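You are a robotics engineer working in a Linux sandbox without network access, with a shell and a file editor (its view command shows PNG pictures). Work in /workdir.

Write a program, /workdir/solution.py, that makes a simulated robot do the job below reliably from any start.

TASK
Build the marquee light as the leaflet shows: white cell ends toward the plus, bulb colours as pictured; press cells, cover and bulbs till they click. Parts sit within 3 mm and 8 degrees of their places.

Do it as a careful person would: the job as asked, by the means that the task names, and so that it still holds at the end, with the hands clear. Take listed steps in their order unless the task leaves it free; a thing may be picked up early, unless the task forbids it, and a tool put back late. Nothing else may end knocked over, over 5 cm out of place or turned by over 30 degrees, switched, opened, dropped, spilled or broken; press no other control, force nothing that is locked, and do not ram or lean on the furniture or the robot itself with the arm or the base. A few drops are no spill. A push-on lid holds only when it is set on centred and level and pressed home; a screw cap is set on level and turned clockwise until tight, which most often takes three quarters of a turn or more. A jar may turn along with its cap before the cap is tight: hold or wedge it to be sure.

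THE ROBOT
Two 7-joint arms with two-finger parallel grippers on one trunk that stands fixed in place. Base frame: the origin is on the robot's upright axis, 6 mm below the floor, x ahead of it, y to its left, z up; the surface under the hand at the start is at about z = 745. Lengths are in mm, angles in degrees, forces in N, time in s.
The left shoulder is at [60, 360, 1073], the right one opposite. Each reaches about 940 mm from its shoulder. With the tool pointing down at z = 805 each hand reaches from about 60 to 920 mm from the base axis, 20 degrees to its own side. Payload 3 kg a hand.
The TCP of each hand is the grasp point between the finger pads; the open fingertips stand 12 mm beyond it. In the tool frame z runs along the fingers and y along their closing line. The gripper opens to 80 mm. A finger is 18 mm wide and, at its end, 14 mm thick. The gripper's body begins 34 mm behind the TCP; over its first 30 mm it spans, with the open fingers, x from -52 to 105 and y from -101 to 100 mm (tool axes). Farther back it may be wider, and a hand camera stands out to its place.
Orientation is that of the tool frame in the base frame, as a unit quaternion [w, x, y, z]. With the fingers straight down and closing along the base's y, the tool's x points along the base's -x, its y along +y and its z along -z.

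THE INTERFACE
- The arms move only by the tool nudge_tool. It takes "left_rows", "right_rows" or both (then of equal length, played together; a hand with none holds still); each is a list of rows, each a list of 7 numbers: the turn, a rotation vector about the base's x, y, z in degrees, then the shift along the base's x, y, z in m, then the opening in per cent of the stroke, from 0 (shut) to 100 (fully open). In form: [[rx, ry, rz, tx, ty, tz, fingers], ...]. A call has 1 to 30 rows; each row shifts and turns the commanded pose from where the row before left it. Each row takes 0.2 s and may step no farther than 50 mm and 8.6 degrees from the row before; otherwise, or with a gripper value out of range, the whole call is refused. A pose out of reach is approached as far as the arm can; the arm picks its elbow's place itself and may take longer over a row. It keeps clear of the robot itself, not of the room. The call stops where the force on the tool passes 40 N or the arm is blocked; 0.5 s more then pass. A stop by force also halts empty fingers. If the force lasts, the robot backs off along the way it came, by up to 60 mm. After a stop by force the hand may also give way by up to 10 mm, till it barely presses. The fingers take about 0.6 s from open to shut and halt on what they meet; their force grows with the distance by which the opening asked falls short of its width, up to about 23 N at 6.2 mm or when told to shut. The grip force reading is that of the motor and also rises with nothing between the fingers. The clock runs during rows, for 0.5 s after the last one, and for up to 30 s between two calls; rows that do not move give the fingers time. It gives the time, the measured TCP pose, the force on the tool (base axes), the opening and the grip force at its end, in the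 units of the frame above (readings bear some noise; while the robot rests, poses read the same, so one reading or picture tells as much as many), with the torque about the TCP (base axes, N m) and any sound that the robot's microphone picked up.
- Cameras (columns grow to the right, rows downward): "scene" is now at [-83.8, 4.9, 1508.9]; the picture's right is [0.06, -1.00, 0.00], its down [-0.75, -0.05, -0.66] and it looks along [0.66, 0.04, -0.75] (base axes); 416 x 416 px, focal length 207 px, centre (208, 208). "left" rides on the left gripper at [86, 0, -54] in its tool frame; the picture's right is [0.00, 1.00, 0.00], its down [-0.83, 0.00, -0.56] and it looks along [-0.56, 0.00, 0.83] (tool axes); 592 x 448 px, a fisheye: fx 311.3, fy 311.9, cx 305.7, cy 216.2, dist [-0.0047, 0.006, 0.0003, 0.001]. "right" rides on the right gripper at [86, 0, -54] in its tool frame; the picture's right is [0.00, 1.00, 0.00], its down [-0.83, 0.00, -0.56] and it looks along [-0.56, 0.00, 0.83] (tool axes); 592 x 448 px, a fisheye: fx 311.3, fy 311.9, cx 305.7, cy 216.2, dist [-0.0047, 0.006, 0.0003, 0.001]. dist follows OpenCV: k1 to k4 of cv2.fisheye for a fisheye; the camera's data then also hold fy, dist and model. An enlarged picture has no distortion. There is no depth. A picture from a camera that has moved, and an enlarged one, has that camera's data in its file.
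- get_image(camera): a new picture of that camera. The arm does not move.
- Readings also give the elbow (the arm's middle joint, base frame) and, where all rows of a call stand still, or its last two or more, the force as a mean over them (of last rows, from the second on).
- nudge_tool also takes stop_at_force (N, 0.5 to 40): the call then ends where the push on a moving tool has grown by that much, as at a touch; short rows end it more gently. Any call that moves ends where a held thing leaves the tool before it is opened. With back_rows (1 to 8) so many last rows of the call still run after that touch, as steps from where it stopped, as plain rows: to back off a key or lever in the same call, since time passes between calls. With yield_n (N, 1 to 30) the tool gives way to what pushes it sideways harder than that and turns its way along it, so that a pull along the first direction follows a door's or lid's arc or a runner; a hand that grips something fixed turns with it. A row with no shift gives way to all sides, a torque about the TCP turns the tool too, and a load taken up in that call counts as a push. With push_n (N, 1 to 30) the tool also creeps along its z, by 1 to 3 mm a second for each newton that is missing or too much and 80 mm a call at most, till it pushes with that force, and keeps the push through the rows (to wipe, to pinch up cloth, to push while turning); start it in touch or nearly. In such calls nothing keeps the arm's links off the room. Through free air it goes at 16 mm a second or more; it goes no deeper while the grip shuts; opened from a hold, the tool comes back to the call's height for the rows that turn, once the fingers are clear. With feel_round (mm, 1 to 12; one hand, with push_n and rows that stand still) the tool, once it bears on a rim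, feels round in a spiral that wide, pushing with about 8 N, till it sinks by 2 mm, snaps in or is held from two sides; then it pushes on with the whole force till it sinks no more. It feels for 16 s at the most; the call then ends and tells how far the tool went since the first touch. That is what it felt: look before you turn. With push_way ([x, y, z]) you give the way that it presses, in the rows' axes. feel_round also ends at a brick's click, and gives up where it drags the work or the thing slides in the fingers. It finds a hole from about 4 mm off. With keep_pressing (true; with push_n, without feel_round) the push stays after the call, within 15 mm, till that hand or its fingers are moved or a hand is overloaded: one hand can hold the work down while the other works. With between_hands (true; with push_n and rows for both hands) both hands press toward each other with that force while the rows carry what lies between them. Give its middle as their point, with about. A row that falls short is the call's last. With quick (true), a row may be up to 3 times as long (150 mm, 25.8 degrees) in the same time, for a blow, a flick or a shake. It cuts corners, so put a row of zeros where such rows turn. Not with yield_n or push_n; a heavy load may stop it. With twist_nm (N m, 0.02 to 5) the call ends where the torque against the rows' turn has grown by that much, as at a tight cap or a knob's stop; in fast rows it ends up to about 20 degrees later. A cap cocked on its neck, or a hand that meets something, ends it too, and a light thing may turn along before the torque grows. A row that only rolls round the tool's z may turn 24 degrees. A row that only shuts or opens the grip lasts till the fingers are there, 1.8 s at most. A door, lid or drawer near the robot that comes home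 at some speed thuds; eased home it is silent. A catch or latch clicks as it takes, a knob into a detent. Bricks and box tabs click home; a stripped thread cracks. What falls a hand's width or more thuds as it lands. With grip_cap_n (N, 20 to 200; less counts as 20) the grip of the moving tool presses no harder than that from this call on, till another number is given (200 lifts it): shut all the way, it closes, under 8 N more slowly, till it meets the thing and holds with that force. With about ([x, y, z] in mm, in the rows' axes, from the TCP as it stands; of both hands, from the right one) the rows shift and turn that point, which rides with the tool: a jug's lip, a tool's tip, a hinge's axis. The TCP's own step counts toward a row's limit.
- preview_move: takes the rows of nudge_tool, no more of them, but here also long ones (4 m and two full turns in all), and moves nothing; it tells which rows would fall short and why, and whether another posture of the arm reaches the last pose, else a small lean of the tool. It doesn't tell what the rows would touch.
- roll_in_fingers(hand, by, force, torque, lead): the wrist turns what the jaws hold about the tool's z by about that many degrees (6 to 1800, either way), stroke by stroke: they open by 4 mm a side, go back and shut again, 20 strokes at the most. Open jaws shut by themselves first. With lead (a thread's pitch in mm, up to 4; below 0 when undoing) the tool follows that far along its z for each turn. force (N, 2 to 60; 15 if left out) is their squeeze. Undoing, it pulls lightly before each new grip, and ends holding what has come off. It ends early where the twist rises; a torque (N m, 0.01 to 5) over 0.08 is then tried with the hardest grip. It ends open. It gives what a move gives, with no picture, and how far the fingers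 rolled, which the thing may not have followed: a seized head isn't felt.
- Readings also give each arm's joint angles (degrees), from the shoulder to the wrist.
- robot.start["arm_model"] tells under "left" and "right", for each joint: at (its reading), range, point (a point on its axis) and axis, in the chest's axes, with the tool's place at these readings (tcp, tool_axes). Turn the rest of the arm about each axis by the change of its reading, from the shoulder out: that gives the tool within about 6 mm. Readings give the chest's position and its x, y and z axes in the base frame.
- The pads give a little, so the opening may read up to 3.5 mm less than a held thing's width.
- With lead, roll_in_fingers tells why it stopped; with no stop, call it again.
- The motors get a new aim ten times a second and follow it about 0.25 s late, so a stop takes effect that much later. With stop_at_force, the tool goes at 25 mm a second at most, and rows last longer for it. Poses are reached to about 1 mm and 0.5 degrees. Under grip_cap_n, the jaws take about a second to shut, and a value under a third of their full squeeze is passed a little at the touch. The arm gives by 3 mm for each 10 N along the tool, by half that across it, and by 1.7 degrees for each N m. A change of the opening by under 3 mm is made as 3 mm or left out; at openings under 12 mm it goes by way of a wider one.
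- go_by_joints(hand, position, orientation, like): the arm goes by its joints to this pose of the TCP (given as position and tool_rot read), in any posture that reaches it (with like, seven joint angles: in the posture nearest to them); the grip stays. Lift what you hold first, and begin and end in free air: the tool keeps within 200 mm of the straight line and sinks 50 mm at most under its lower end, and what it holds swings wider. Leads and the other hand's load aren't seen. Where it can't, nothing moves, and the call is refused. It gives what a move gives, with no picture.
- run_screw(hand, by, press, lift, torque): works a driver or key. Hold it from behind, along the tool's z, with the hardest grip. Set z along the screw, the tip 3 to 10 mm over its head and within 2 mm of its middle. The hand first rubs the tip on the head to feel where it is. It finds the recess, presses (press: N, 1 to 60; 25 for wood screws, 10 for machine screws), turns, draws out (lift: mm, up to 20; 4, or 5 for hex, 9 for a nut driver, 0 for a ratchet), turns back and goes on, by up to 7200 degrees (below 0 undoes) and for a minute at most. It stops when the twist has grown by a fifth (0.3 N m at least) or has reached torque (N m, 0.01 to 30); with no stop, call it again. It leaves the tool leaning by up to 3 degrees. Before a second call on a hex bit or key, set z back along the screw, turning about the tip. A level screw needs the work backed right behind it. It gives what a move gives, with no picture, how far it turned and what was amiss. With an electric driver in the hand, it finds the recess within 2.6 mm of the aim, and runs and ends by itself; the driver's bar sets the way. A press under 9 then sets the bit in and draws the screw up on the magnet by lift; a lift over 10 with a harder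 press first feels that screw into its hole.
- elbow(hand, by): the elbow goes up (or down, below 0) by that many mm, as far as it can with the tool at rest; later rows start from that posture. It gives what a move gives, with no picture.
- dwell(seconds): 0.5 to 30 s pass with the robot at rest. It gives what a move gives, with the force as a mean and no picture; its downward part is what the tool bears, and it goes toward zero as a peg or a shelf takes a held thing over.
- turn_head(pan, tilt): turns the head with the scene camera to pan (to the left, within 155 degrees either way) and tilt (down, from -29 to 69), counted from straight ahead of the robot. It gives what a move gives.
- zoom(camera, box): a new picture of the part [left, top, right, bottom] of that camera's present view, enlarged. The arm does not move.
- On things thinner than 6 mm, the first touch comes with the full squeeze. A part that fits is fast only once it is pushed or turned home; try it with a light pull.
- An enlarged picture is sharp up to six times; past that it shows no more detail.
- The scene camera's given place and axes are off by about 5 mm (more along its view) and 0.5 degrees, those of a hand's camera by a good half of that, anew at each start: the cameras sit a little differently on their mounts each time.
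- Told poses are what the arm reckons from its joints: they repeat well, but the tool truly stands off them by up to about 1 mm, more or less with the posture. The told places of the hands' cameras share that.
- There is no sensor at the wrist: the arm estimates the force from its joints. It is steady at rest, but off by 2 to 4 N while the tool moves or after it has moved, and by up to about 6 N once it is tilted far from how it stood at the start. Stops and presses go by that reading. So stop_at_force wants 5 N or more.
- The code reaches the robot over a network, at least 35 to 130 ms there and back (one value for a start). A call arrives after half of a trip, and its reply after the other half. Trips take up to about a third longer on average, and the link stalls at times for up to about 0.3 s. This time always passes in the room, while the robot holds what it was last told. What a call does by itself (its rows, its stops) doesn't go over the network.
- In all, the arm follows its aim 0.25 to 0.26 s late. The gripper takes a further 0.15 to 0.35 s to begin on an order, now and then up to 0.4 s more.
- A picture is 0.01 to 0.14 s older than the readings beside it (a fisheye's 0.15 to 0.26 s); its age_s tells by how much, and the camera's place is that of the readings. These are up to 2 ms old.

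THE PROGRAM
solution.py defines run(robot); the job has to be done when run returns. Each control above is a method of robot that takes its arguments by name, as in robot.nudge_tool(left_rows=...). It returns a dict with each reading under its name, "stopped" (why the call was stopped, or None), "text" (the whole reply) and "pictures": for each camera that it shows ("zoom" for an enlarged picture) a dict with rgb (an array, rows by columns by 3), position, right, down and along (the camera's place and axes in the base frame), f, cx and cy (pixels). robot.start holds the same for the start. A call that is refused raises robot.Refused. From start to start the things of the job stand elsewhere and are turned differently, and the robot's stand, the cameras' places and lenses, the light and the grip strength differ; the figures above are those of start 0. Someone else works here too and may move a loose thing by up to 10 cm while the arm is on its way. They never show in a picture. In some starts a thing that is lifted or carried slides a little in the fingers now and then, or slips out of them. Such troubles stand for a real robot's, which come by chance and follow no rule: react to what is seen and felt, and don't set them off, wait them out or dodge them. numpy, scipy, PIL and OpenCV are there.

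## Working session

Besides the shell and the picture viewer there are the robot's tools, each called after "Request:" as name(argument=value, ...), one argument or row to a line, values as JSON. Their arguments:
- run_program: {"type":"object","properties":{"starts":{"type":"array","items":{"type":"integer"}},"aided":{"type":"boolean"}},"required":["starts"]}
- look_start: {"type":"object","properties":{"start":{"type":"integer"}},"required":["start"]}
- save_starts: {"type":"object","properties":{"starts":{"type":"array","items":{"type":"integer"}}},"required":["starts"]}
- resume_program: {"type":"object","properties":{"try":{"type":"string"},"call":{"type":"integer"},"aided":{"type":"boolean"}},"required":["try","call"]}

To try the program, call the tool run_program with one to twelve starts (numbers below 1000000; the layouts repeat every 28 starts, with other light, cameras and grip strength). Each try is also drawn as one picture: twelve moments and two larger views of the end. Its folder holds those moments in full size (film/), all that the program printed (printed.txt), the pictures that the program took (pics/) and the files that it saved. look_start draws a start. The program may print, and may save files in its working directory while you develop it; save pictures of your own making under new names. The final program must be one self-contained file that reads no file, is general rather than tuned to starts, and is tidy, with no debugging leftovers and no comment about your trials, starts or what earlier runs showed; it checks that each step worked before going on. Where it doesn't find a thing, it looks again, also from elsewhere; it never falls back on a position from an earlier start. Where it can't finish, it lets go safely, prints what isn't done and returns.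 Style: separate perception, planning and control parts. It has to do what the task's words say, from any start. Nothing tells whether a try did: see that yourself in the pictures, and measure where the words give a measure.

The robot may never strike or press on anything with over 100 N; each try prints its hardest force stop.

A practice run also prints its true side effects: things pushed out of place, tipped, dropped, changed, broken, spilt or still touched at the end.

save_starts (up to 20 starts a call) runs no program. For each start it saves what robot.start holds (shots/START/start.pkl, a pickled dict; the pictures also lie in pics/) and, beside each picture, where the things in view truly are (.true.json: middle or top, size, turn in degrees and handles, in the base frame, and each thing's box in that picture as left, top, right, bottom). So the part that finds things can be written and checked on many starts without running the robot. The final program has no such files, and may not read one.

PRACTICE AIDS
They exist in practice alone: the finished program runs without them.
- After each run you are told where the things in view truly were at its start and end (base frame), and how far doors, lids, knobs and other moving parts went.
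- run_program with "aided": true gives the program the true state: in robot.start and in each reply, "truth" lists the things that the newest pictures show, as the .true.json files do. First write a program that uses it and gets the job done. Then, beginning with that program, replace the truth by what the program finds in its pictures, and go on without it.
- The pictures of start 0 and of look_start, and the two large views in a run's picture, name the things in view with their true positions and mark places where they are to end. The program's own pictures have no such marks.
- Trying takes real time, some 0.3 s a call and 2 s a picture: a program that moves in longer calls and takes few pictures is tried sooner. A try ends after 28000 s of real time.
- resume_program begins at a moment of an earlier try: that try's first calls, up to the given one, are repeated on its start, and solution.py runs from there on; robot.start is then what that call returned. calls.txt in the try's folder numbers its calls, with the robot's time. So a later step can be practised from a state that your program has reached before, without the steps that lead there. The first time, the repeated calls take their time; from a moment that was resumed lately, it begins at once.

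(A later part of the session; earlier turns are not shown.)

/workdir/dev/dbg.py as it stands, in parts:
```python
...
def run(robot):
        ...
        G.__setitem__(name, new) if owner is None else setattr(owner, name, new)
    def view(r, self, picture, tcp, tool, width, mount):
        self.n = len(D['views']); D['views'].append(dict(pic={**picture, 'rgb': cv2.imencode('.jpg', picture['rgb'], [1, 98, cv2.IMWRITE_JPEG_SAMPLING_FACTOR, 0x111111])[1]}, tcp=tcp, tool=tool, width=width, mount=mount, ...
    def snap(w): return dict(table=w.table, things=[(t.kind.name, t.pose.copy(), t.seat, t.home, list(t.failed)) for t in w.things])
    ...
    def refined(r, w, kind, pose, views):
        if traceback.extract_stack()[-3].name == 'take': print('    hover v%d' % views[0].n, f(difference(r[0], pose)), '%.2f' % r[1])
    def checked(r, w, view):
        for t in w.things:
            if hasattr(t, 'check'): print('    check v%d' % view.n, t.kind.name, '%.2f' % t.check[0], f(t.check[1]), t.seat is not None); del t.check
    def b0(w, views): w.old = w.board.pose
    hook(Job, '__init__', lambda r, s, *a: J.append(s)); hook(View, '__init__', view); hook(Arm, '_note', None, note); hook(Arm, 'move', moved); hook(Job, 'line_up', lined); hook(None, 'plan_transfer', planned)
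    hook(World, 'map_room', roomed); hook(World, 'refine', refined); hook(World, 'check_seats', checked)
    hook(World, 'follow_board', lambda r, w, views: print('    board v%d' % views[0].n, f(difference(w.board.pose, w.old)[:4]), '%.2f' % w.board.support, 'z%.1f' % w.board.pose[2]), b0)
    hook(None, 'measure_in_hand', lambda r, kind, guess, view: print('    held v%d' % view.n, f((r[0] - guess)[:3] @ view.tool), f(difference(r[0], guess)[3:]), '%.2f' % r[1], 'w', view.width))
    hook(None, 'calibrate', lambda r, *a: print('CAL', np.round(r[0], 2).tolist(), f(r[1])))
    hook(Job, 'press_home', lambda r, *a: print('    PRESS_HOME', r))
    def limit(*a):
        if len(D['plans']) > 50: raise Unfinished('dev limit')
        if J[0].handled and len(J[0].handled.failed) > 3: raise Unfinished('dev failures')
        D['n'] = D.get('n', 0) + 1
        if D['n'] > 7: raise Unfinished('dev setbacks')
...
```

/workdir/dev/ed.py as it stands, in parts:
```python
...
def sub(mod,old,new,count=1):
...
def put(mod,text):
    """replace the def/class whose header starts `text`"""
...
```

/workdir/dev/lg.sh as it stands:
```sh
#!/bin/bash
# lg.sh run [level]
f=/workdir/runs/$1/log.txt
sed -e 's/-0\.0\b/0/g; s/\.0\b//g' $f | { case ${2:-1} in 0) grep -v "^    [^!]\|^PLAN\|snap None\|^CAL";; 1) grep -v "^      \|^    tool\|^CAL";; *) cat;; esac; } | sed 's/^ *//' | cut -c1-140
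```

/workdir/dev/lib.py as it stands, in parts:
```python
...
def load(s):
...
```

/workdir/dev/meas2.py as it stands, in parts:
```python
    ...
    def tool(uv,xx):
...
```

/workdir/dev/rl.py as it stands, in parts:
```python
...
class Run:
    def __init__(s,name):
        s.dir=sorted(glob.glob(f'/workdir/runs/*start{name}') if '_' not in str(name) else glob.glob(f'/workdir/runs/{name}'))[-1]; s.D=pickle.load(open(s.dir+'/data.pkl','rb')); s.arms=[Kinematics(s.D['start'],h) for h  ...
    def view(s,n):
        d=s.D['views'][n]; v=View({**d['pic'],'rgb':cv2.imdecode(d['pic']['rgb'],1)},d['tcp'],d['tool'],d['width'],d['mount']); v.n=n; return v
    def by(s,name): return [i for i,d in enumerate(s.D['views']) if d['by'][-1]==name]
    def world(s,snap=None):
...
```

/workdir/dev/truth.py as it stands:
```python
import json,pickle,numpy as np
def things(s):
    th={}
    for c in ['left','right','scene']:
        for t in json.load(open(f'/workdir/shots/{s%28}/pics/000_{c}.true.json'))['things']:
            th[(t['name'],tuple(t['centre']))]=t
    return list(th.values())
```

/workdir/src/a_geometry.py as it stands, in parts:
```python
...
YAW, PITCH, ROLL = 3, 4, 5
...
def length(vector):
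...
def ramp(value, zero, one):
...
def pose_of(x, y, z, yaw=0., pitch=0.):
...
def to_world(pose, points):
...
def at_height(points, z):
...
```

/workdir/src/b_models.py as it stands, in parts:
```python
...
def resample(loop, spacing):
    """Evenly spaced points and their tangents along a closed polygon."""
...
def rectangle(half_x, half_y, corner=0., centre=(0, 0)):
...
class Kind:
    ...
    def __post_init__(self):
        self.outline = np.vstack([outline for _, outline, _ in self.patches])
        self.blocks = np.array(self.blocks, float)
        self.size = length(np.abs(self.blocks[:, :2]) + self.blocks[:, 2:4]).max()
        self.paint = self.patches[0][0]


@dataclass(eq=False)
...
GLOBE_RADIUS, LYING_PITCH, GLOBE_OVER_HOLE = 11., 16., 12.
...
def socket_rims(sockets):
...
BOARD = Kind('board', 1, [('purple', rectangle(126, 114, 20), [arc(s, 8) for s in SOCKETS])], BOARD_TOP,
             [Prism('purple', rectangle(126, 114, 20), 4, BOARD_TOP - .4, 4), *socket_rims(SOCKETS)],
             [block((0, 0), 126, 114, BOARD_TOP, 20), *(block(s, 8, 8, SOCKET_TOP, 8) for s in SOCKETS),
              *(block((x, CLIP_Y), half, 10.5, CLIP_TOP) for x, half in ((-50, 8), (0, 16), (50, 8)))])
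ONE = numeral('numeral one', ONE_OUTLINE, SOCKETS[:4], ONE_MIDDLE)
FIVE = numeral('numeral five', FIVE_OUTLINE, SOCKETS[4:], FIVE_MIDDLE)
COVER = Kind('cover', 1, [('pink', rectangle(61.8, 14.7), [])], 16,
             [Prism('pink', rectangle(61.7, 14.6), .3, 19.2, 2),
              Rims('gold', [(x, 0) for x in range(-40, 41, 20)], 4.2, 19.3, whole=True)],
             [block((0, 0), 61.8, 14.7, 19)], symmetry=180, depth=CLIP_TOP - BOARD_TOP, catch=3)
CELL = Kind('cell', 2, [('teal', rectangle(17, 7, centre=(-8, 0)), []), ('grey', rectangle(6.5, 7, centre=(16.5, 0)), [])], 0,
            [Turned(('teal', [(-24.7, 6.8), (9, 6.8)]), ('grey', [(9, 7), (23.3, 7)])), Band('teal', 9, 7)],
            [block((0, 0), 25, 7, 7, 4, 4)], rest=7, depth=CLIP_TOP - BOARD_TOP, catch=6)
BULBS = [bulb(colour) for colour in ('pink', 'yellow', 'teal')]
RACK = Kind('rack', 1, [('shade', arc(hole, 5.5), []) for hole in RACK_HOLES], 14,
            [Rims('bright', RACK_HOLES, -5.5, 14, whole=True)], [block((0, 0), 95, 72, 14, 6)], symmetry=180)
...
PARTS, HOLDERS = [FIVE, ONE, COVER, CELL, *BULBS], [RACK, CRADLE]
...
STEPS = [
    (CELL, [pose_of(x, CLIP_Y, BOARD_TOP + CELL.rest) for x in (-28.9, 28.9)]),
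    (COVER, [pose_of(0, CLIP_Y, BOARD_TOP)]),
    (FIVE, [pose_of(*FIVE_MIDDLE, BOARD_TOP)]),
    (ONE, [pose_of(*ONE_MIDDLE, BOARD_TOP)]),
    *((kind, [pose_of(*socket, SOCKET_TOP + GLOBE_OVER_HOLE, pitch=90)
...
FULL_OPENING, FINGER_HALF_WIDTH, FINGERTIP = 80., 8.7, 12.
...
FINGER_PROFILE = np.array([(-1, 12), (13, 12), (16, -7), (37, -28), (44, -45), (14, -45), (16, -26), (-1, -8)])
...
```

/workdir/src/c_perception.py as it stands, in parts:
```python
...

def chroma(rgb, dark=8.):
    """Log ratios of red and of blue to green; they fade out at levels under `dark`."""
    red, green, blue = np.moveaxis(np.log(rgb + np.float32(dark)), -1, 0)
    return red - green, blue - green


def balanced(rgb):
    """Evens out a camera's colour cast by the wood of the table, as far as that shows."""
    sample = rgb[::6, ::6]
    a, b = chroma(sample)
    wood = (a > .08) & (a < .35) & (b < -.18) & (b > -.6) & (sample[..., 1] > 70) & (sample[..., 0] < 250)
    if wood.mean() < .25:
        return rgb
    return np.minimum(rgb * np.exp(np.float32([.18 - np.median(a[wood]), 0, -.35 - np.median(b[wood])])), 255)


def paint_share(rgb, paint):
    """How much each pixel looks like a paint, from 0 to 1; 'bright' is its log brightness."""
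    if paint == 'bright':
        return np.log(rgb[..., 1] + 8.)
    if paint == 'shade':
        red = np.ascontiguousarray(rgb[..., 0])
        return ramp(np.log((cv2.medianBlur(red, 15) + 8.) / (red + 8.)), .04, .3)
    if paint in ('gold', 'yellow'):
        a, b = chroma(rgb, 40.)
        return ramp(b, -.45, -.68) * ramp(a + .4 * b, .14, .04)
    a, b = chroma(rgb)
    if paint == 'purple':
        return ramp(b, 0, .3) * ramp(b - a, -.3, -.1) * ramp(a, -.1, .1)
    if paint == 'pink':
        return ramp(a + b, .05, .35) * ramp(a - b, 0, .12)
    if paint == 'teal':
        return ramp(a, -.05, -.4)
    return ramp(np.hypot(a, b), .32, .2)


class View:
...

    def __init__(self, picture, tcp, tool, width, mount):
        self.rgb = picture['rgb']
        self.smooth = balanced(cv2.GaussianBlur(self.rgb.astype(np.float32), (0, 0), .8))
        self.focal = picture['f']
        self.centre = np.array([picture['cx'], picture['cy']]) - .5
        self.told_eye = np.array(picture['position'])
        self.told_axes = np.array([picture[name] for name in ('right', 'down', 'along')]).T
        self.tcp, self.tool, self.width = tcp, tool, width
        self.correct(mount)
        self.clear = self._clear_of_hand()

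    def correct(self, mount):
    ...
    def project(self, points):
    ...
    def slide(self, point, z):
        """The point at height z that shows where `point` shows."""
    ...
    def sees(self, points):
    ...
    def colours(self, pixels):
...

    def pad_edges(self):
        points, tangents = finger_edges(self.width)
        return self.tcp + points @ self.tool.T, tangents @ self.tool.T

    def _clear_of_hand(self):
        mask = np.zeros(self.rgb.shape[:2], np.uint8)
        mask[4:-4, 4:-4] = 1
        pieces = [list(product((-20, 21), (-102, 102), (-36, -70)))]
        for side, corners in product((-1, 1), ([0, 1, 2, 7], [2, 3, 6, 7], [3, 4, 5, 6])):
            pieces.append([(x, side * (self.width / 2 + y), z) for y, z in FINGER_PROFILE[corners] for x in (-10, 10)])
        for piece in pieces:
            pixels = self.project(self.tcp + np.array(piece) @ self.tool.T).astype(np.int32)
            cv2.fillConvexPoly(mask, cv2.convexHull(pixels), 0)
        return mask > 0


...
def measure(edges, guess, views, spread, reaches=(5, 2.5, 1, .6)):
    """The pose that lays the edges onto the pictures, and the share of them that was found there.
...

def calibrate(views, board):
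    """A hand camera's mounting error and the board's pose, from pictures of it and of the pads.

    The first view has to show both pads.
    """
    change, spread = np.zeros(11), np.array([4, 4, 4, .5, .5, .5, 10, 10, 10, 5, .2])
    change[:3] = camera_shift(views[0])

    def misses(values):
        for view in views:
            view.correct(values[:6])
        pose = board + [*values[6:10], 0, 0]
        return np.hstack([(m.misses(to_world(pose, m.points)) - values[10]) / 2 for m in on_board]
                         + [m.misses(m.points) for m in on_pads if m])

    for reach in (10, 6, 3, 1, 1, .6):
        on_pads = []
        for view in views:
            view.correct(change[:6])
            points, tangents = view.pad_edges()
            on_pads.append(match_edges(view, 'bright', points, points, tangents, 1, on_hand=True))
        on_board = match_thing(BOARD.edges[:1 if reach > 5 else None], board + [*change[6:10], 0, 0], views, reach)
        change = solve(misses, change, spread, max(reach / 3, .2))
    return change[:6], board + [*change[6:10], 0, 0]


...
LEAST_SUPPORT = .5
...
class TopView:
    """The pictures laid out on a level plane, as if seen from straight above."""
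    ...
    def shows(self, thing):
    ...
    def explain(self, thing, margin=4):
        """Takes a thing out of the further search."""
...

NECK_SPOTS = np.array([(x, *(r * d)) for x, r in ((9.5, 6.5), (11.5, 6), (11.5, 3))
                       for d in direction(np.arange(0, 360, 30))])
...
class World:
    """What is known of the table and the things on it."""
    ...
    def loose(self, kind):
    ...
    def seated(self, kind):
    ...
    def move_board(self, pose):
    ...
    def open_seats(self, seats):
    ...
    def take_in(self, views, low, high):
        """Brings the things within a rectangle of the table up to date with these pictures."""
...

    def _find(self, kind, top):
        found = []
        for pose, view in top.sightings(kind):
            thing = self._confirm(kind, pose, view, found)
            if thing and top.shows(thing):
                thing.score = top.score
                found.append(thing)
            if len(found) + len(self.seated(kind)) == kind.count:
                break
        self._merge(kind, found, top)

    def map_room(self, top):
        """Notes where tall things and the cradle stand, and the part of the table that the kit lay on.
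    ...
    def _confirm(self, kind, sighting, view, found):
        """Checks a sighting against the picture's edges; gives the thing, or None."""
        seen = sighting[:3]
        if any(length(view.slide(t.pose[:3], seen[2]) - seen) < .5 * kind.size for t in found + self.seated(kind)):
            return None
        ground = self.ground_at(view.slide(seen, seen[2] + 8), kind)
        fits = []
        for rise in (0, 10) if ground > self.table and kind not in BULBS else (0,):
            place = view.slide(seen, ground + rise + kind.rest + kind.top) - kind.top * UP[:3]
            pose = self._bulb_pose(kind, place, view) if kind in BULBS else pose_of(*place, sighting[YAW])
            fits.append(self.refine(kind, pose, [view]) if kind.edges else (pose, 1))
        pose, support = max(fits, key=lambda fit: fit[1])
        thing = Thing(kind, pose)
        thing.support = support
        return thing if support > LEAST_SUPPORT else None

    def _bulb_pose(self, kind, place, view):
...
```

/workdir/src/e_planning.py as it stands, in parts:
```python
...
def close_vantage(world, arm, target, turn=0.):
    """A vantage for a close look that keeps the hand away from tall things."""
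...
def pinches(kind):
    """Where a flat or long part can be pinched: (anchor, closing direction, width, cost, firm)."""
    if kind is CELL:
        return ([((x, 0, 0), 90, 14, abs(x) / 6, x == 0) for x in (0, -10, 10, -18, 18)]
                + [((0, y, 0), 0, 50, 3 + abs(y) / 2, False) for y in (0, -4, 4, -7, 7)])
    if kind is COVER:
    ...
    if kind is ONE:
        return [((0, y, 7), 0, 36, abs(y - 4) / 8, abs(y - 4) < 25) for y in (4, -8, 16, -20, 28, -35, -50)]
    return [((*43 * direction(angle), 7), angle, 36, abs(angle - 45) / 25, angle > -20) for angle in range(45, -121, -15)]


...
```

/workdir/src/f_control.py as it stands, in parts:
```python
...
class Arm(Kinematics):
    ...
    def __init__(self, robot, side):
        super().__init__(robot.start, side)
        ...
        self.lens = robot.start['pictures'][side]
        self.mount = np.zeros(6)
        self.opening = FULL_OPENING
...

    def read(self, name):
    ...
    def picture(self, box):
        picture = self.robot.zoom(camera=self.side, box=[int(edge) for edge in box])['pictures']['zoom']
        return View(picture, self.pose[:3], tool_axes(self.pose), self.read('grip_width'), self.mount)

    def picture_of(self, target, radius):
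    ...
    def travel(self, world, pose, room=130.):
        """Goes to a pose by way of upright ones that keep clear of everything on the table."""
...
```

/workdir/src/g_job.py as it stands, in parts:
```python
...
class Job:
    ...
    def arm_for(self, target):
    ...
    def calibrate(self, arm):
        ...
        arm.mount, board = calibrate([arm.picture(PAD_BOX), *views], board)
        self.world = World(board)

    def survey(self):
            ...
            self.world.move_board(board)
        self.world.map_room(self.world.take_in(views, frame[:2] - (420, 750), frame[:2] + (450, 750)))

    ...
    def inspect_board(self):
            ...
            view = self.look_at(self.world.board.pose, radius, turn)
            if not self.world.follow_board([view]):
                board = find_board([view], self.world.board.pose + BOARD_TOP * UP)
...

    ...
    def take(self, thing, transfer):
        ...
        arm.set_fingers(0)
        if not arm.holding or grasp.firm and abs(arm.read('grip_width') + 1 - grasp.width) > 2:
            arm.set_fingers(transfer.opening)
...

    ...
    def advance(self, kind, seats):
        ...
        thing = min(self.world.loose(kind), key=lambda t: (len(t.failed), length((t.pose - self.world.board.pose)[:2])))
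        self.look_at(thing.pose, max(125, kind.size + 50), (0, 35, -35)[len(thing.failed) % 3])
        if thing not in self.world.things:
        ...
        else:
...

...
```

```bash
cd /workdir && python3 -c "
import json,glob
f=glob.glob('shots/1/pics/*scene*.true.json')[0]
d=json.load(open(f))
print(type(d))
for t in (d if isinstance(d,list) else d.get('things',d)): print(json.dumps(t)[:220])
"
```

```text
<class 'dict'>
{"name": "marquee board", "centre": [729.0, 44.0, 762.0], "size": [252.0, 228.0, 30.0], "yaw": 75.0, "tilt": 0, "foot_top_z": [747.0, 777.0], "box": [181, 184, 222, 212]}
{"name": "gold numeral one", "centre": [853.0, 403.0, 753.0], "size": [58.0, 166.0, 12.0], "yaw": 68.0, "tilt": 0, "foot_top_z": [747.0, 759.0], "box": [146, 179, 163, 194]}
{"name": "gold numeral five", "centre": [752.0, 267.0, 753.0], "size": [112.0, 165.0, 12.0], "yaw": 87.0, "tilt": 0, "foot_top_z": [747.0, 759.0], "box": [162, 187, 181, 204]}
{"name": "pink globe bulb", "centre": [870.0, -266.0, 756.0], "size": [22.0, 22.0, 35.0], "yaw": 38.0, "tilt": 74, "foot_top_z": [741.0, 772.0]}
{"name": "yellow globe bulb", "centre": [460.0, -72.0, 756.0], "size": [22.0, 22.0, 35.0], "yaw": -91.0, "tilt": 74, "foot_top_z": [739.0, 773.0]}
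{"name": "teal globe bulb", "centre": [799.0, -304.0, 756.0], "size": [22.0, 22.0, 35.0], "yaw": -36.0, "tilt": 74, "foot_top_z": [741.0, 772.0]}
{"name": "pink globe bulb", "centre": [683.0, -179.0, 768.0], "size": [22.0, 22.0, 35.0], "yaw": -104.0, "tilt": 0, "foot_top_z": [751.0, 786.0]}
{"name": "yellow globe bulb", "centre": [423.0, -197.0, 756.0], "size": [22.0, 22.0, 35.0], "yaw": -138.0, "tilt": 74, "foot_top_z": [741.0, 772.0]}
{"name": "teal globe bulb", "centre": [868.0, -56.0, 756.0], "size": [22.0, 22.0, 35.0], "yaw": 42.0, "tilt": 74, "foot_top_z": [741.0, 772.0]}
{"name": "pink globe bulb", "centre": [446.0, -139.0, 756.0], "size": [22.0, 22.0, 35.0], "yaw": -46.0, "tilt": 74, "foot_top_z": [741.0, 772.0]}
{"name": "yellow globe bulb", "centre": [412.0, -261.0, 756.0], "size": [22.0, 22.0, 35.0], "yaw": -98.0, "tilt": 74, "foot_top_z": [741.0, 772.0]}
{"name": "teal globe bulb", "centre": [652.0, -393.0, 756.0], "size": [22.0, 22.0, 35.0], "yaw": -100.0, "tilt": 74, "foot_top_z": [741.0, 772.0]}
{"name": "pink globe bulb", "centre": [703.0, -353.0, 756.0], "size": [22.0, 22.0, 35.0], "yaw": -177.0, "tilt": 74, "foot_top_z": [741.0, 772.0]}
{"name": "yellow globe bulb", "centre": [826.0, -161.0, 756.0], "size": [22.0, 22.0, 35.0], "yaw": 142.0, "tilt": 74, "foot_top_z": [741.0, 772.0]}
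{"name": "teal globe bulb", "centre": [610.0, -348.0, 756.0], "size": [22.0, 22.0, 35.0], "yaw": -56.0, "tilt": 74, "foot_top_z": [741.0, 772.0]}
{"name": "light cell", "centre": [544.0, -44.0, 754.0], "size": [50.0, 14.0, 14.0], "yaw": -31.0, "tilt": 0, "foot_top_z": [747.0, 761.0]}
```

```bash
cd /workdir/dev && python3 -c "
from truth import *
for t in things(1)[15:]: print(json.dumps(t)[:200])
for s in range(28):
    T=things(s); b=T[0]; S=pickle.load(open(f'/workdir/shots/{s}/start.pkl','rb'))
    yaw=np.radians(b['yaw']); c=np.array(b['centre'][:2]); clip=c+np.array([np.sin(yaw),-np.cos(yaw)])*90.2
    out=[]
    for sy in (360,-360):
        d=clip-[60,sy]; out.append((int(np.linalg.norm(d)),int((b['yaw']-np.degrees(np.arctan2(d[1],d[0]))+90)%180-90)))
    print(s,b['name'][:7],b['centre'],b['yaw'],'pan',S['head pan, tilt'][0],out,len(T))
"
```

```text
{"name": "light cell", "centre": [544.0, -44.0, 754.0], "size": [50.0, 14.0, 14.0], "yaw": -31.0, "tilt": 0, "foot_top_z": [747.0, 761.0]}
0 marquee [729.0, 98.0, 760.0] -6.0 pan 3.5 [(747, 22), (755, -35)] 16
1 marquee [729.0, 44.0, 762.0] 75.0 pan -0.5 [(828, -80), (846, 48)] 16
2 marquee [649.0, 193.0, 764.0] 87.0 pan 9.4 [(700, -78), (872, 48)] 16
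3 marquee [597.0, 289.0, 755.0] -86.0 pan 13.6 [(453, -76), (782, 38)] 16
4 marquee [568.0, 494.0, 756.0] -60.0 pan 30.9 [(438, -71), (916, 57)] 16
5 marquee [559.0, 341.0, 756.0] -152.0 pan 16.6 [(460, 20), (904, -31)] 16
6 marquee [591.0, 363.0, 746.0] -77.0 pan 22.5 [(443, -74), (830, 45)] 16
7 marquee [778.0, 139.0, 753.0] 175.0 pan 3.1 [(737, 5), (934, -44)] 16
8 marquee [666.0, 202.0, 751.0] 11.0 pan 10.2 [(670, 32), (782, -26)] 16
9 marquee [668.0, 156.0, 750.0] -91.0 pan 9.2 [(555, -69), (732, 44)] 16
10 marquee [660.0, -3.0, 760.0] -104.0 pan -0.2 [(615, -70), (637, 39)] 16
11 marquee [649.0, 127.0, 761.0] -92.0 pan 5.0 [(549, -67), (699, 43)] 16
12 marquee [649.0, 108.0, 761.0] -91.0 pan 3.4 [(558, -64), (685, 45)] 16
13 marquee [654.0, 250.0, 764.0] -81.0 pan 13.0 [(519, -67), (781, 49)] 16
14 marquee [430.0, 271.0, 762.0] 83.0 pan 15.2 [(470, -84), (771, 29)] 16
15 marquee [576.0, 135.0, 762.0] -94.0 pan 7.2 [(478, -66), (657, 36)] 16
16 marquee [626.0, 121.0, 764.0] -93.0 pan 8.2 [(530, -66), (680, 41)] 16
17 marquee [663.0, 25.0, 756.0] -102.0 pan 5.0 [(604, -70), (654, 39)] 16
18 marquee [738.0, 182.0, 763.0] -96.0 pan 12.3 [(611, -80), (806, 40)] 16
19 marquee [655.0, 229.0, 753.0] 173.0 pan 2.4 [(607, -3), (909, -55)] 16
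20 marquee [588.0, 62.0, 750.0] -2.0 pan 1.8 [(652, 34), (620, -34)] 16
21 marquee [631.0, -25.0, 762.0] -100.0 pan -1.1 [(607, -62), (596, 43)] 16
22 marquee [677.0, -62.0, 749.0] 73.0 pan -10.5 [(834, -74), (753, 51)] 16
23 marquee [660.0, 0.0, 747.0] -105.0 pan 0.2 [(613, -71), (640, 38)] 16
24 marquee [664.0, 139.0, 764.0] -86.0 pan 7.0 [(562, -62), (712, 50)] 16
25 marquee [554.0, -86.0, 746.0] -3.0 pan -9.4 [(725, 44), (522, -23)] 16
26 marquee [632.0, 273.0, 748.0] -87.0 pan 15.1 [(490, -76), (791, 40)] 16
27 marquee [552.0, 334.0, 765.0] 104.0 pan 20.1 [(579, -75), (921, 52)] 16
```

View /workdir/runs/017_start29/top.jpg

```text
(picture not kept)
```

```bash
cd /workdir && dev/lg.sh 017_start31 2 | awk '/PLAN 9 /,0' | head -70
```

```text
PLAN 9 481 pink bulb [415.9 57.1 750 320.1 16 0] right c=0 r=549 [0 0 0 180 50 2.5 1] -> [598.9 200.1 785.5 93.6 -24 0] [85 -2.6]
hover v59 [0.5 -0.5 0.1 -0.8 0 0] 1.00
board v60 [0.2 -0.6 0.9 -0.4] 0.49 z740.2
held v61 [0.6 0.5 0.4] [0.1 0.2 -0.2] 1.00 w 20.8
tool [599 199.9 787 93.1 -23.8 -0.2]
insert err [0.3 -0.1 0.1] z 10.1 F [2.2 -0.3 2.6] 20.8
insert err [0.1 0.1 -0.4] z 6.6 F [1.1 -0.2 1.6] 20.8
insert err [0.1 0.3 0.2] z 1.7 F [0.7 0.8 1.2] 20.8
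press err [0.6 0.2 1.7] z 1.2 F [0.4 0.7 3.7] 20.8
press err [0.5 -0.2 3.6] z 1.5 F [0.9 0.7 5.4] 20.8
press err [0.6 -0.1 4.4] z 1.5 F [-1.6 -0.4 7.5] 20.8
press err [0.7 -0.1 5.4] z 1.4 F [-2.7 -1.4 9.1] 20.8
press err [0.8 -0.2 6.4] z 1.2 F [-3.4 -2.1 10.9] 20.8
press err [0.7 -0.5 7.7] z 1.2 F [-1.8 -1.3 11.6] 20.8
press err [0.8 -0.5 8.7] z 1.1 F [-4.9 -3.6 13.9] 20.8
press err [0.8 -0.5 9.8] z 1 F [-6.5 -4.9 17.5] 20.8
press err [0.1 0.4 0.7] z 1.7 F [1.2 4.3 0.7] 20.8
board v62 [0.1 0.6 -0.4 0.3] 0.88 z739.8
check v62 pink bulb 0.96 [0.1 1.2 0.1 0.2 0 0] True
press err [0.3 0 2.3] z 19.2 F [-1.1 0.1 3.8] 0
press err [0.8 -0.2 4] z 19.6 F [-1.5 0.6 6.1] 0
press err [0.7 -0.4 4.7] z 19.5 F [-1.5 1.2 7.9] 0
press err [1.5 -0.2 5.7] z 19.2 F [-2.9 0.2 11.5] 0
press err [1.9 -0.3 7] z 19 F [-2.3 -0.2 13.2] 0
press err [2 -0.7 8.1] z 18.7 F [-2 0.5 14.9] 0
! 566.8 snap None [600.5 204.3 805.6] [-6.6 1.4 19.4] 0
press err [1.6 -0.4 9.5] z 18.6 F [-6.6 1.4 19.4] 0
press err [-0.2 0.2 -0.1] z 18.5 F [-1.7 -0.8 -0.3] 0
PRESS_HOME True
board v63 [-0.3 0.2 -0.2 0] 0.88 z739.6
PLAN 10 580.7 pink bulb [499.4 -24.5 750 172.3 16 0] left c=2.9 r=585 [0 0 0 180 40 2.5 1] -> [682.1 369.6 784.9 -152.5 -34 0] [-72 86]
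hover v65 [0.8 0.3 0.1 -1 0 0] 1.00
board v66 [0 0 0 0] 0.21 z739.6
board v67 [-0.2 -0.3 0 0] 0.88 z739.6
Trying again: the board is no longer where it was
board v68 [0.8 0.5 0.2 0] 0.88 z739.8
PLAN 11 643.9 pink bulb [506.3 -84 750 317.6 16 0] right c=2.2 r=525 [0 0 0 180 45 2.5 1] -> [545.5 355.1 785.7 57.6 -29 0] [-72 -44]
hover v70 [-0.3 -0.7 0.1 -0.6 0 0] 1.00
board v71 [0 -1.4 -0.6 -0.5] 0.70 z739.2
held v72 [0.8 0.6 0.9] [0 0.1 -0.1] 1.00 w 20.6
tool [546.6 354 786.3 57.1 -28.9 -0.1]
insert err [0.4 0.6 1] z 11 F [-0.2 2.2 1.6] 20.6
insert err [-0.2 0 -1] z 6 F [0 3.3 -0.6] 20.6
insert err [-0.1 0.7 0.9] z 2.4 F [0.4 2.1 0.9] 20.6
press err [-0.1 0.7 1.8] z 2.1 F [-2.1 0.2 3.2] 20.6
press err [-0.1 0.3 3.1] z 2 F [-0.6 2 4.5] 20.6
press err [0.1 0.6 4.1] z 1.9 F [-1.2 -0.3 6] 20.6
press err [0.2 0.8 5.3] z 1.9 F [-2.4 -1.7 7.2] 20.6
press err [0.1 0.6 6.4] z 1.9 F [-3.7 -1.4 8.8] 20.6
press err [-0.1 0.5 7.4] z 1.9 F [-3.8 -3.5 10.6] 20.6
press err [-0.2 0.3 8.5] z 1.9 F [-4.1 -3.4 11.7] 20.6
press err [0.1 0.8 9.1] z 1.5 F [-4.7 -3.8 13.9] 20.6
press err [0.5 1 0.3] z 1.8 F [1.9 4.9 1.1] 20.6
board v73 [-0.9 0.8 -0.6 0.4] 0.88 z738.6
check v73 pink bulb 1.00 [0.7 0.7 0.1 0.1 0 0] True
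press err [0.8 0.6 2.3] z 20 F [-1.3 -1.4 5.6] 0
press err [0.6 0.2 3.5] z 19.9 F [-0.6 -1.1 8] 0
press err [1.6 0.2 4.9] z 20 F [-2.7 -1.1 9.5] 0
press err [1.9 0 5.8] z 19.8 F [-2.5 -0.9 13.3] 0
! 732.8 snap None [548.6 358.7 805.3] [-4.8 0.8 15.8] 0
press err [1.3 0 6.4] z 19 F [-4.8 0.8 15.8] 0
press err [0 0.3 0.3] z 19.3 F [0 0.4 0.3] 0
PRESS_HOME True
board v74 [0.3 0.5 0.7 0] 0.88 z739.4
PLAN 12 744.6 pink bulb [445.5 149.5 750 119.7 16 0] left c=0.5 r=441 [0 0 0 180 45 2.5 1] -> [682.2 366.4 785.2 171.5 -29 0] [-72 86]
hover v76 [1.1 -0.3 0.1 -0.7 0 0] 1.00
board v77 [0 0 0 0] 0.36 z739.4
board v78 [0.1 -1 0.8 0] 0.87 z740.1
Trying again: the board is no longer where it was
board v79 [-0.4 0.8 -0.5 0] 0.88 z739.6
```

```bash
cd /workdir/dev && cat > f1.py <<'EOF'
from ed import *
import re
put('c','''
def balanced(rgb):
    pass
''')
sub('c','''def balanced(rgb):
    pass


''','')
sub('c','''    def __init__(self, picture, tcp, tool, width, mount):
        self.rgb = picture['rgb']
        self.smooth = balanced(cv2.GaussianBlur(self.rgb.astype(np.float32), (0, 0), .8))
''','''    def __init__(self, picture, tcp, tool, width, mount, gains):
        self.rgb = picture['rgb']
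        self.smooth = cv2.GaussianBlur(np.minimum(self.rgb * np.float32(gains), 255), (0, 0), .8)
''')
sub('c','''def calibrate(views, board):''','''def colour_gains(views, board):
    """Gains that even out a camera's colour cast, from the wood of the table round the board."""
    ring = to_world(board, at_height(np.vstack([resample(rectangle(126 + gap, 114 + gap), 6)[0] for gap in (20, 35, 50)]), 0))
    a, b = chroma(np.vstack([view.colours(view.project(ring))[view.sees(ring)] for view in views]))
    return np.exp(np.clip([WOOD_CHROMA[0] - np.median(a), 0, WOOD_CHROMA[1] - np.median(b)], -.2, .2))


def calibrate(views, board):''')
sub('c','''def chroma(rgb, dark=8.):''','''WOOD_CHROMA = (.18, -.35)


def chroma(rgb, dark=8.):''')
sub('f','self.mount = np.zeros(6)','self.mount, self.gains = np.zeros(6), np.ones(3)')
sub('f',"self.read('grip_width'), self.mount)","self.read('grip_width'), self.mount, self.gains)")
sub('g','''        self.world = World(board)
''','''        arm.gains = colour_gains(views, board)
        self.world = World(board)
''')
s=open('dbg.py').read()
s=s.replace("def view(r, self, picture, tcp, tool, width, mount):","def view(r, self, picture, tcp, tool, width, mount, gains):").replace("mount=mount, by=","mount=mount, gains=gains, by=")
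open('dbg.py','w').write(s)
s=open('rl.py').read()
s=s.replace("d['width'],d['mount']);","d['width'],d['mount'],d.get('gains',s.G.get(tuple(d['mount']),np.ones(3))));").replace("s.arms=[","s.G={}; s.arms=[")
open('rl.py','w').write(s)
EOF
python3 f1.py && cat > t15.py <<'EOF'
from rl import *
ims=[]
for n in (29,31,33,50):
    R=Run(n); C=R.by('calibrate'); W0=R.world(); S=R.by('survey')[:8]
    mounts=[]
    for i in S:
        m=tuple(R.D['views'][i]['mount'])
        if m not in mounts: mounts.append(m)
    g=[colour_gains([R.view(i) for i in C[k:k+3]],W0.board.pose) for k in (0,4)]
    R.G={mounts[0]:g[1],mounts[1]:g[0]}
    W=World(W0.board.pose); V=[R.view(i) for i in S]; B=W.board.pose
    top=W.take_in(V,B[:2]-[420,750],B[:2]+[450,750]); W.map_room(top)
    print(n,g,{k.name:len(W.loose(k)) for k in PARTS+HOLDERS if len(W.loose(k))!=k.count})
    im=np.ascontiguousarray(top.rgb[...,::-1]); h=np.hypot(*chroma(np.float32(top.rgb)))
    im[W.room.distances==0]=im[W.room.distances==0]//2+np.uint8([0,0,100]); im[W.leaflet.distances==0]=im[W.leaflet.distances==0]//2+np.uint8([100,0,0])
    hh=cv2.applyColorMap(np.uint8(np.clip(h/.4*255,0,255)),cv2.COLORMAP_JET)
    ims+=[cv2.resize(x.transpose(1,0,2)[::-1,::-1],None,fx=.6,fy=.6,interpolation=cv2.INTER_AREA) for x in (im,hh)]
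out(ims,2)
EOF
python3 t15.py
```

```text
29 [array([0.99, 1.  , 1.  ]), array([0.95, 1.  , 1.02])] {}
31 [array([0.96, 1.  , 1.02]), array([0.96, 1.  , 1.  ])] {}
33 [array([1.01, 1.  , 0.97]), array([1.13, 1.  , 0.89])] {}
50 [array([0.99, 1.  , 0.96]), array([1.01, 1.  , 0.94])] {}
```

View /workdir/v/a.png

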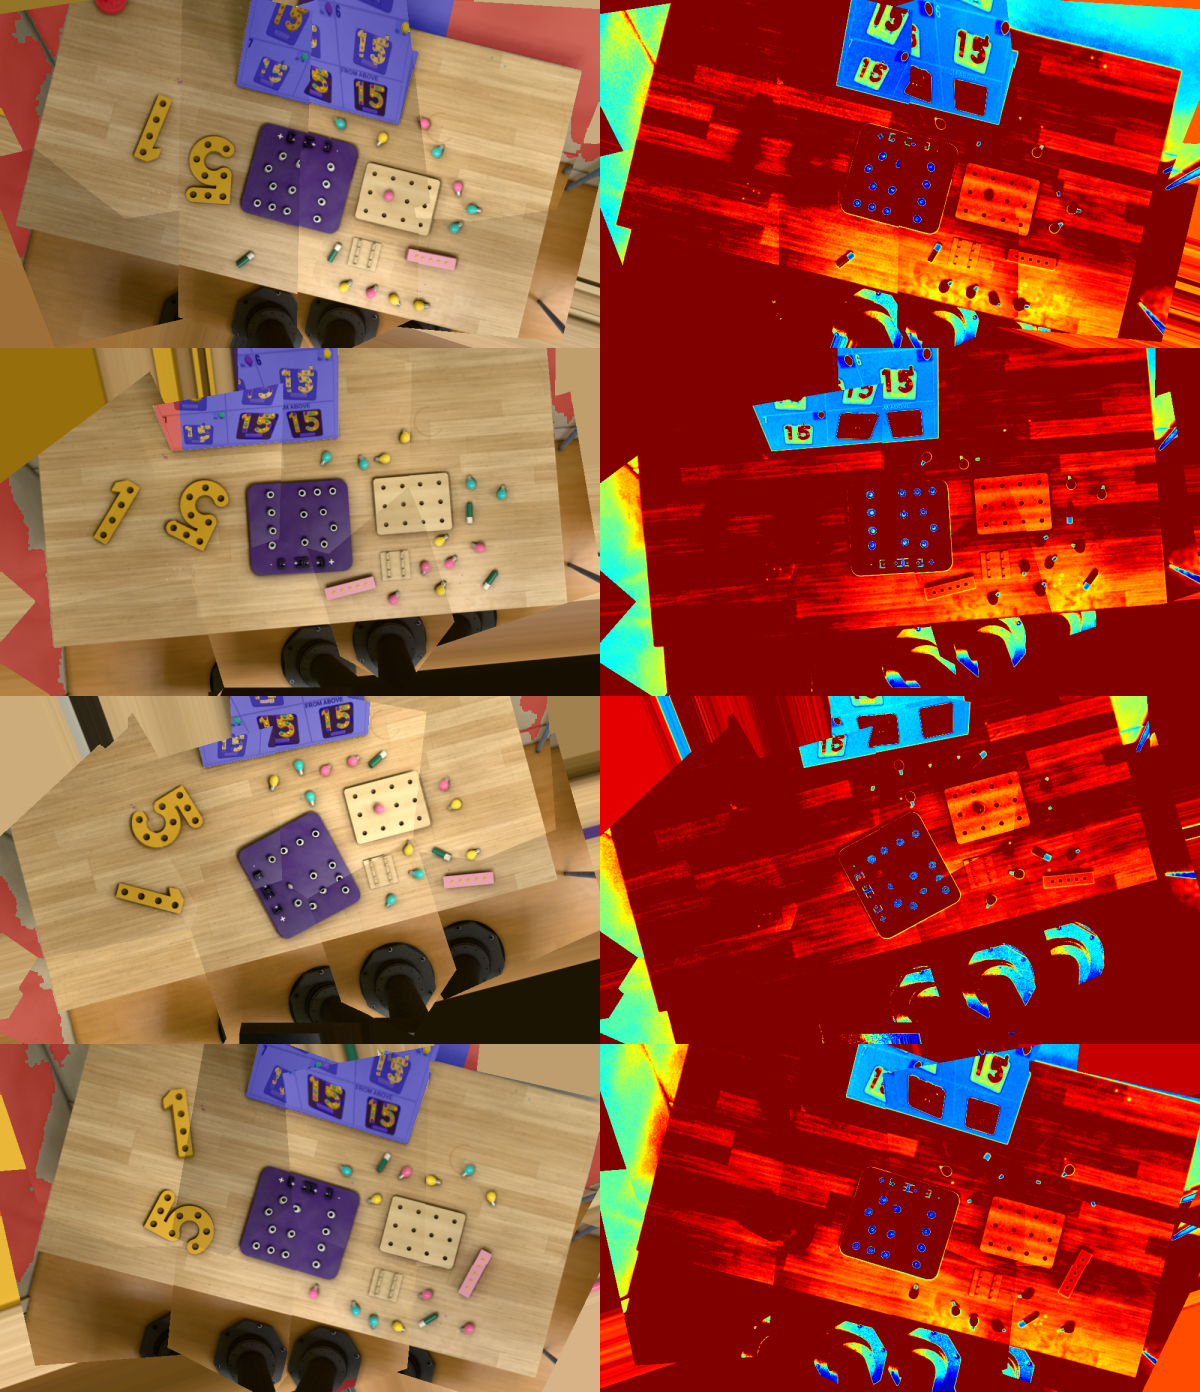

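```bash
cd /workdir/dev && cat > f2.py <<'EOF'
from ed import *
sub('c','return ramp(np.hypot(a, b), .32, .2)','return ramp(np.hypot(a, b), .28, .17)')
# masking
sub('c','''    def pad_edges(self):''','''    def hide(self, points):
        """Leaves what lies behind the hull of these points out of all measurements."""
        cv2.fillConvexPoly(self.clear.view(np.uint8), cv2.convexHull(np.int32(self.project(points))), 0)

    def hide_thing(self, kind, pose):
        for x, y, half_x, half_y, top, corner, _ in kind.blocks:
            outline = rectangle(half_x + 1, half_y + 1, corner, (x, y))
            self.hide(to_world(pose, np.vstack([at_height(outline, z) for z in (-kind.rest, top)])))

    def pad_edges(self):''')
put('c','''
    def _clear_of_hand(self):
        pieces = [list(product((-20, 21), (-102, 102), (-36, -70)))]
        for side, corners in product((-1, 1), ([0, 1, 2, 7], [2, 3, 6, 7], [3, 4, 5, 6])):
            pieces.append([(x, side * (self.width / 2 + y), z) for y, z in FINGER_PROFILE[corners] for x in (-10, 10)])
        for piece in pieces:
            self.hide(self.tcp + np.array(piece) @ self.tool.T)
''')
sub('c','''        self.clear = self._clear_of_hand()
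''','''        self.clear = np.zeros(self.rgb.shape[:2], bool)
        self.clear[4:-4, 4:-4] = True
        self._hide_hand()
''')
sub('c','def _clear_of_hand','def _hide_hand')
# board
put('c','''
    def follow_board(self, view):
        """Measures the board anew by its outline and open sockets; False if it isn't where it was."""
        for thing in self.things:
            if thing.kind in BULBS and thing.home:
                view.hide_thing(thing.kind, thing.pose)
        sockets = [seat[:2] for kind, seats in STEPS if kind in BULBS for seat in self.open_seats(seats)]
        edges = BOARD.edges[:1] + (socket_rims(sockets) if sockets else [])
        pose = pose_of(*self.board.pose[:2], self.table, self.board.pose[YAW])
        pose, _ = measure(edges[:1], pose, [view], (5, 5, .1, 2, 0, 0), (6, 3))
        pose, support = measure(edges, pose, [view], (2, 2, .6, 1, 0, 0), (1.5, 1, .6))
        self.board.support = support
        if support > .4:
            self.move_board(pose)
            self.table += (pose[2] - self.table) / 4
        return support > .4
''')
sub('g','follow_board([view])','follow_board(view)',2)
# deletion only where a look was aimed
put('c','''
    def take_in(self, views, low, high, sought=()):
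        """Brings the things within a rectangle of the table up to date with these pictures.

        Those of the `sought` things that should have shown and didn't are dropped.
        """
        top = TopView(views, low, high, self.table + GLOBE_RADIUS)
        for kind in (RACK, *PARTS):
            if len(self.seated(kind)) < kind.count:
                self._find(kind, top, sought)
            for thing in self.loose(kind) if kind in (FIVE, ONE, COVER, CELL) else []:
                top.explain(thing, 2)
        return top
''')
sub('c','def _find(self, kind, top):','def _find(self, kind, top, sought=()):')
sub('c','self._merge(kind, found, top)','self._merge(kind, found, [thing for thing in sought if thing.kind is kind and top.shows(thing)])')
put('c','''
    def _merge(self, kind, found, gone):
        """Known things take their new poses; those that weren't found stay unless they are `gone`."""
        known, current = self.loose(kind), []
        for thing in found:
            same = [t for t in known if t not in current and length(t.pose[:2] - thing.pose[:2]) < 15]
            if same:
                same[0].pose = thing.pose
            current.append(same[0] if same else thing)
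        current += [t for t in known if t not in current and t not in gone]
        self.things = [t for t in self.things if t not in known] + current[:1 if kind.count == 1 else None]
''')
sub('c','''        if any(length(view.slide(t.pose[:3], seen[2]) - seen) < .5 * kind.size for t in found + self.seated(kind)):
            return None
''','''        patches = [to_world(pose, kind.middle)[0] for pose in (sighting, *(t.pose for t in found + self.seated(kind)))]
        if any(length(view.slide(patch, patches[0][2]) - patches[0]) < .45 * kind.size for patch in patches[1:]):
            return None
''')
sub('b','''        self.paint = self.patches[0][0]
''','''        self.paint = self.patches[0][0]
        self.middle = at_height([self.patches[0][1].mean(0)], self.top)
''')
sub('c','''        return thing if support > LEAST_SUPPORT else None
''','''        return thing if support > LEAST_SUPPORT and (kind is not CELL or white_end_shows(pose, view)) else None
''')
sub('c','''NECK_SPOTS = ''','''def white_end_shows(pose, view):
    """Whether a cell's white end is at the side of its coloured part where the pose has it."""
    spots = np.array([[(x + along, 0, 3) for along in range(-3, 4)] for x in (16, -32)])
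    tint = np.hypot(*chroma(view.colours(view.project(to_world(pose, spots))))).mean(1)
    return tint[0] < tint[1]


NECK_SPOTS = ''')
sub('g','frame[:2] + (450, 750)))','frame[:2] + (450, 750), self.world.things))')
put('g','''
    def look_at(self, target, radius=125., turn=0., sought=()):
        """Takes a close look and brings what is known of that part of the table up to date."""
        arm = self.arm_for(target)
        arm.opening = 0 if arm.holding else FULL_OPENING
        arm.travel(self.world, close_vantage(self.world, arm, target[:3], turn))
        view = arm.picture_of(target, radius)
        self.world.take_in([view], target[:2] - radius - 40, target[:2] + radius + 40, sought)
        return view
''')
sub('g','(0, 35, -35)[len(thing.failed) % 3])','(0, 35, -35)[len(thing.failed) % 3], [thing])')
sub('e','angle, 36, abs(angle - 45) / 25','angle, 38, abs(angle - 45) / 25')
sub('g',"+ 1 - grasp.width) > 2:","+ 1 - grasp.width) > 2.5:")
s=open('dbg.py').read()
s=s.replace("lambda r, w, views: print('    board v%d' % views[0].n","lambda r, w, view: print('    board v%d' % view.n")
open('dbg.py','w').write(s)
EOF
python3 f2.py && python3 t15.py && cd .. && dev/lg.sh 017_start31 2 | awk '/PLAN 0 /,/PLAN 9 /' | grep -v "^board\|^hover\|^tool" | cut -c1-110 | head -90
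```

```text
29 [array([0.99, 1.  , 1.  ]), array([0.95, 1.  , 1.02])] {}
31 [array([0.96, 1.  , 1.02]), array([0.96, 1.  , 1.  ])] {}
33 [array([1.01, 1.  , 0.97]), array([1.13, 1.  , 0.89])] {}
50 [array([0.99, 1.  , 0.96]), array([1.01, 1.  , 0.94])] {}
PLAN 0 77.4 cell [632.2 -135.3 746 181.2 0 0] left c=6 r=757 [0 0 0 0 0 5.5 1] -> [504.3 312.2 769.1 -86.3 0 0
held v19 [0.6 0.1 -1.3] [-0.2 -0.7 0.2] 0.79 w 13
insert err [0.3 -0.2 -0.5] z 8.5 F [-0.2 0.4 -1] 13
insert err [0.2 -0.4 0.5] z 6.5 F [-0.7 0.6 0.9] 13
insert err [0.2 -0.3 0.9] z 6.4 F [-1.2 0.4 2] 12.9
press err [0.3 -0.2 1.8] z 5.8 F [-2.4 0.1 5.5] 13
press err [0.6 0 2.5] z 4.7 F [-3.2 0.1 7.9] 13
press err [0.6 -0.1 4.8] z 4.7 F [-3.2 1.1 12.8] 13
press err [0.6 -0.3 4.2] z 2.9 F [-0.3 -0.5 7.7] 13
! 125.3 snap None [505.5 311.2 768.6] [-1.1 0.3 9.2] 12.9
press err [0.4 -0.5 4.2] z -0.1 F [-1.1 0.3 9.2] 12.9
press err [0.4 -0.5 0] z -0.1 F [2.1 1.7 -1.4] 12.9
PLAN 1 139.2 cell [503.3 329.5 765.8 93.5 -1 0] left c=15.7 r=446 [-10 0 0 180 -24 5.5 0] -> [498.2 458.8 756.
Trying again: the cell is not where it was
PLAN 2 172.3 cell [465.4 -187.4 746 144.1 0 0] left c=3.4 r=681 [0 0 0 0 0 5.5 1] -> [508 255.3 769.9 -86.4 0 
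held v28 [0.7 0.1 -1] [-0.1 -0.9 0.1] 0.84 w 13
insert err [0.1 -0.5 0.1] z 9.1 F [-0.5 -0.8 -0.4] 13
insert err [0.3 -0.3 0.7] z 6.7 F [-0.4 -0.5 1.2] 13
insert err [0.4 -0.3 1] z 6.5 F [-0.7 -0.1 2.3] 13
press err [0.6 -0.4 1.8] z 5.9 F [-0.9 -0.3 4.3] 13
press err [0.6 -0.4 2.9] z 5.2 F [-1.7 0.1 6.1] 13
press err [0.8 -0.3 3.3] z 3.7 F [-2.4 0.3 5.5] 13
! 217.9 snap None [508.9 254.2 769.1] [-2 0.1 5.3] 13
press err [0.6 -0.3 2.6] z 0.3 F [-2 0.1 5.3] 13
press err [0.6 -0.3 0] z 0.3 F [-0.3 -0.3 0.1] 13
PLAN 3 232.9 cover [446.9 162.3 739.3 104.2 0 0] left c=2.2 r=434 [0 0 10 180 0 5.5 1] -> [505.7 284.3 773.2 9
held v33 [0.6 0.2 -0.9] [0.4 0.3 0.3] 0.99 w 28.3
Trying again: the cover sits too far askew in the fingers
PLAN 4 279.5 cover [508.3 462.8 739.3 -0.1 0 0] left c=1.9 r=460 [0 0 10 180 0 5.5 1] -> [506.1 284.3 773.3 -8
held v38 [0.3 0 -0.4] [-0.1 0.1 -0.2] 0.86 w 28.3
insert err [0.6 -0.2 1.6] z 10.6 F [-1.2 0.4 2.6] 28.3
held v40 [0 0.3 -0.2] [0 0.1 -0.1] 0.87 w 28.3
insert err [0.4 0.3 -0.3] z 8.7 F [-1.1 0.7 -0.8] 28.3
insert err [0.5 0.1 -0.3] z 5.7 F [-0.9 0.3 0.6] 28.3
insert err [0.2 0.3 -0.6] z 1.9 F [0.2 -0.1 -1.3] 28.3
press err [0.6 0.1 1.9] z 1.4 F [0.6 -0.6 3.2] 28.3
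press err [0.7 -0.2 3.6] z 1.4 F [0 0.6 9] 28.3
press err [0.8 -0.3 4.7] z 1.3 F [-0.7 1 11.4] 28.3
press err [0.8 -0.1 5.9] z 1.2 F [-0.6 -0.7 13.4] 28.3
! 320.1 snap None [507 284 772.6] [-4.2 1.3 13.9] 28.3
press err [0.4 -0.1 6.1] z 0.1 F [-4.2 1.3 13.9] 28.3
press err [0.3 -0.1 0] z 0.1 F [0.1 0 1.1] 28.3
PLAN 5 334.9 numeral five [653.3 525.8 739.7 64.3 0 0] left c=0 r=615 [30.4 30.4 7 135 0 5.5 1] -> [629.8 219.
Trying again: the fingers missed the numeral five
PLAN 6 367.3 numeral five [653.5 526.6 739.8 64.3 0 0] left c=0 r=615 [30.4 30.4 7 -45 0 5.5 1] -> [629.8 219.
Trying again: the fingers missed the numeral five
PLAN 7 393.4 numeral five [651.6 528.1 739.8 63.7 0 0] left c=1.5 r=636 [41.5 11.1 7 -75 0 5.5 1] -> [611.4 20
held v51 [0.3 1.4 -1.8] [-0.5 0.4 0] 0.90 w 37
insert err [0.3 -0.4 -0.2] z 11.8 F [0.5 -1.1 -1.6] 37
insert err [0.3 0.3 0.3] z 9.3 F [0.8 -2.7 -0.3] 37
insert err [0.1 -0.2 0] z 1 F [0.3 -0.5 -0.2] 37
check v52 numeral five 0.69 [0.3 0.6 0.6 0.1 0 0] True
PLAN 8 438.8 numeral one [633.7 746.3 739.4 239.1 0 0] left c=0 r=693 [0 4 7 90 0 5.5 1] -> [616.6 363.3 769.9
held v56 [0.3 -0.1 3.3] [0.1 -0.7 -1.2] 0.87 w 35.1
insert err [-0.3 -0.7 0.3] z 12.3 F [-1.8 0 0.4] 35.1
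insert err [-0.3 -0.6 0.7] z 9.7 F [-0.8 0.1 0] 35.1
insert err [-0.3 -0.4 0.9] z 1.9 F [-0.3 0.3 -0.5] 35.1
check v57 numeral five 0.68 [0.3 0.6 0.7 0.1 0 0] True
check v57 numeral one 0.71 [0.4 0.1 0.4 0.2 0 0] True
PLAN 9 481 pink bulb [415.9 57.1 750 320.1 16 0] right c=0 r=549 [0 0 0 180 50 2.5 1] -> [598.9 200.1 785.5 93
```

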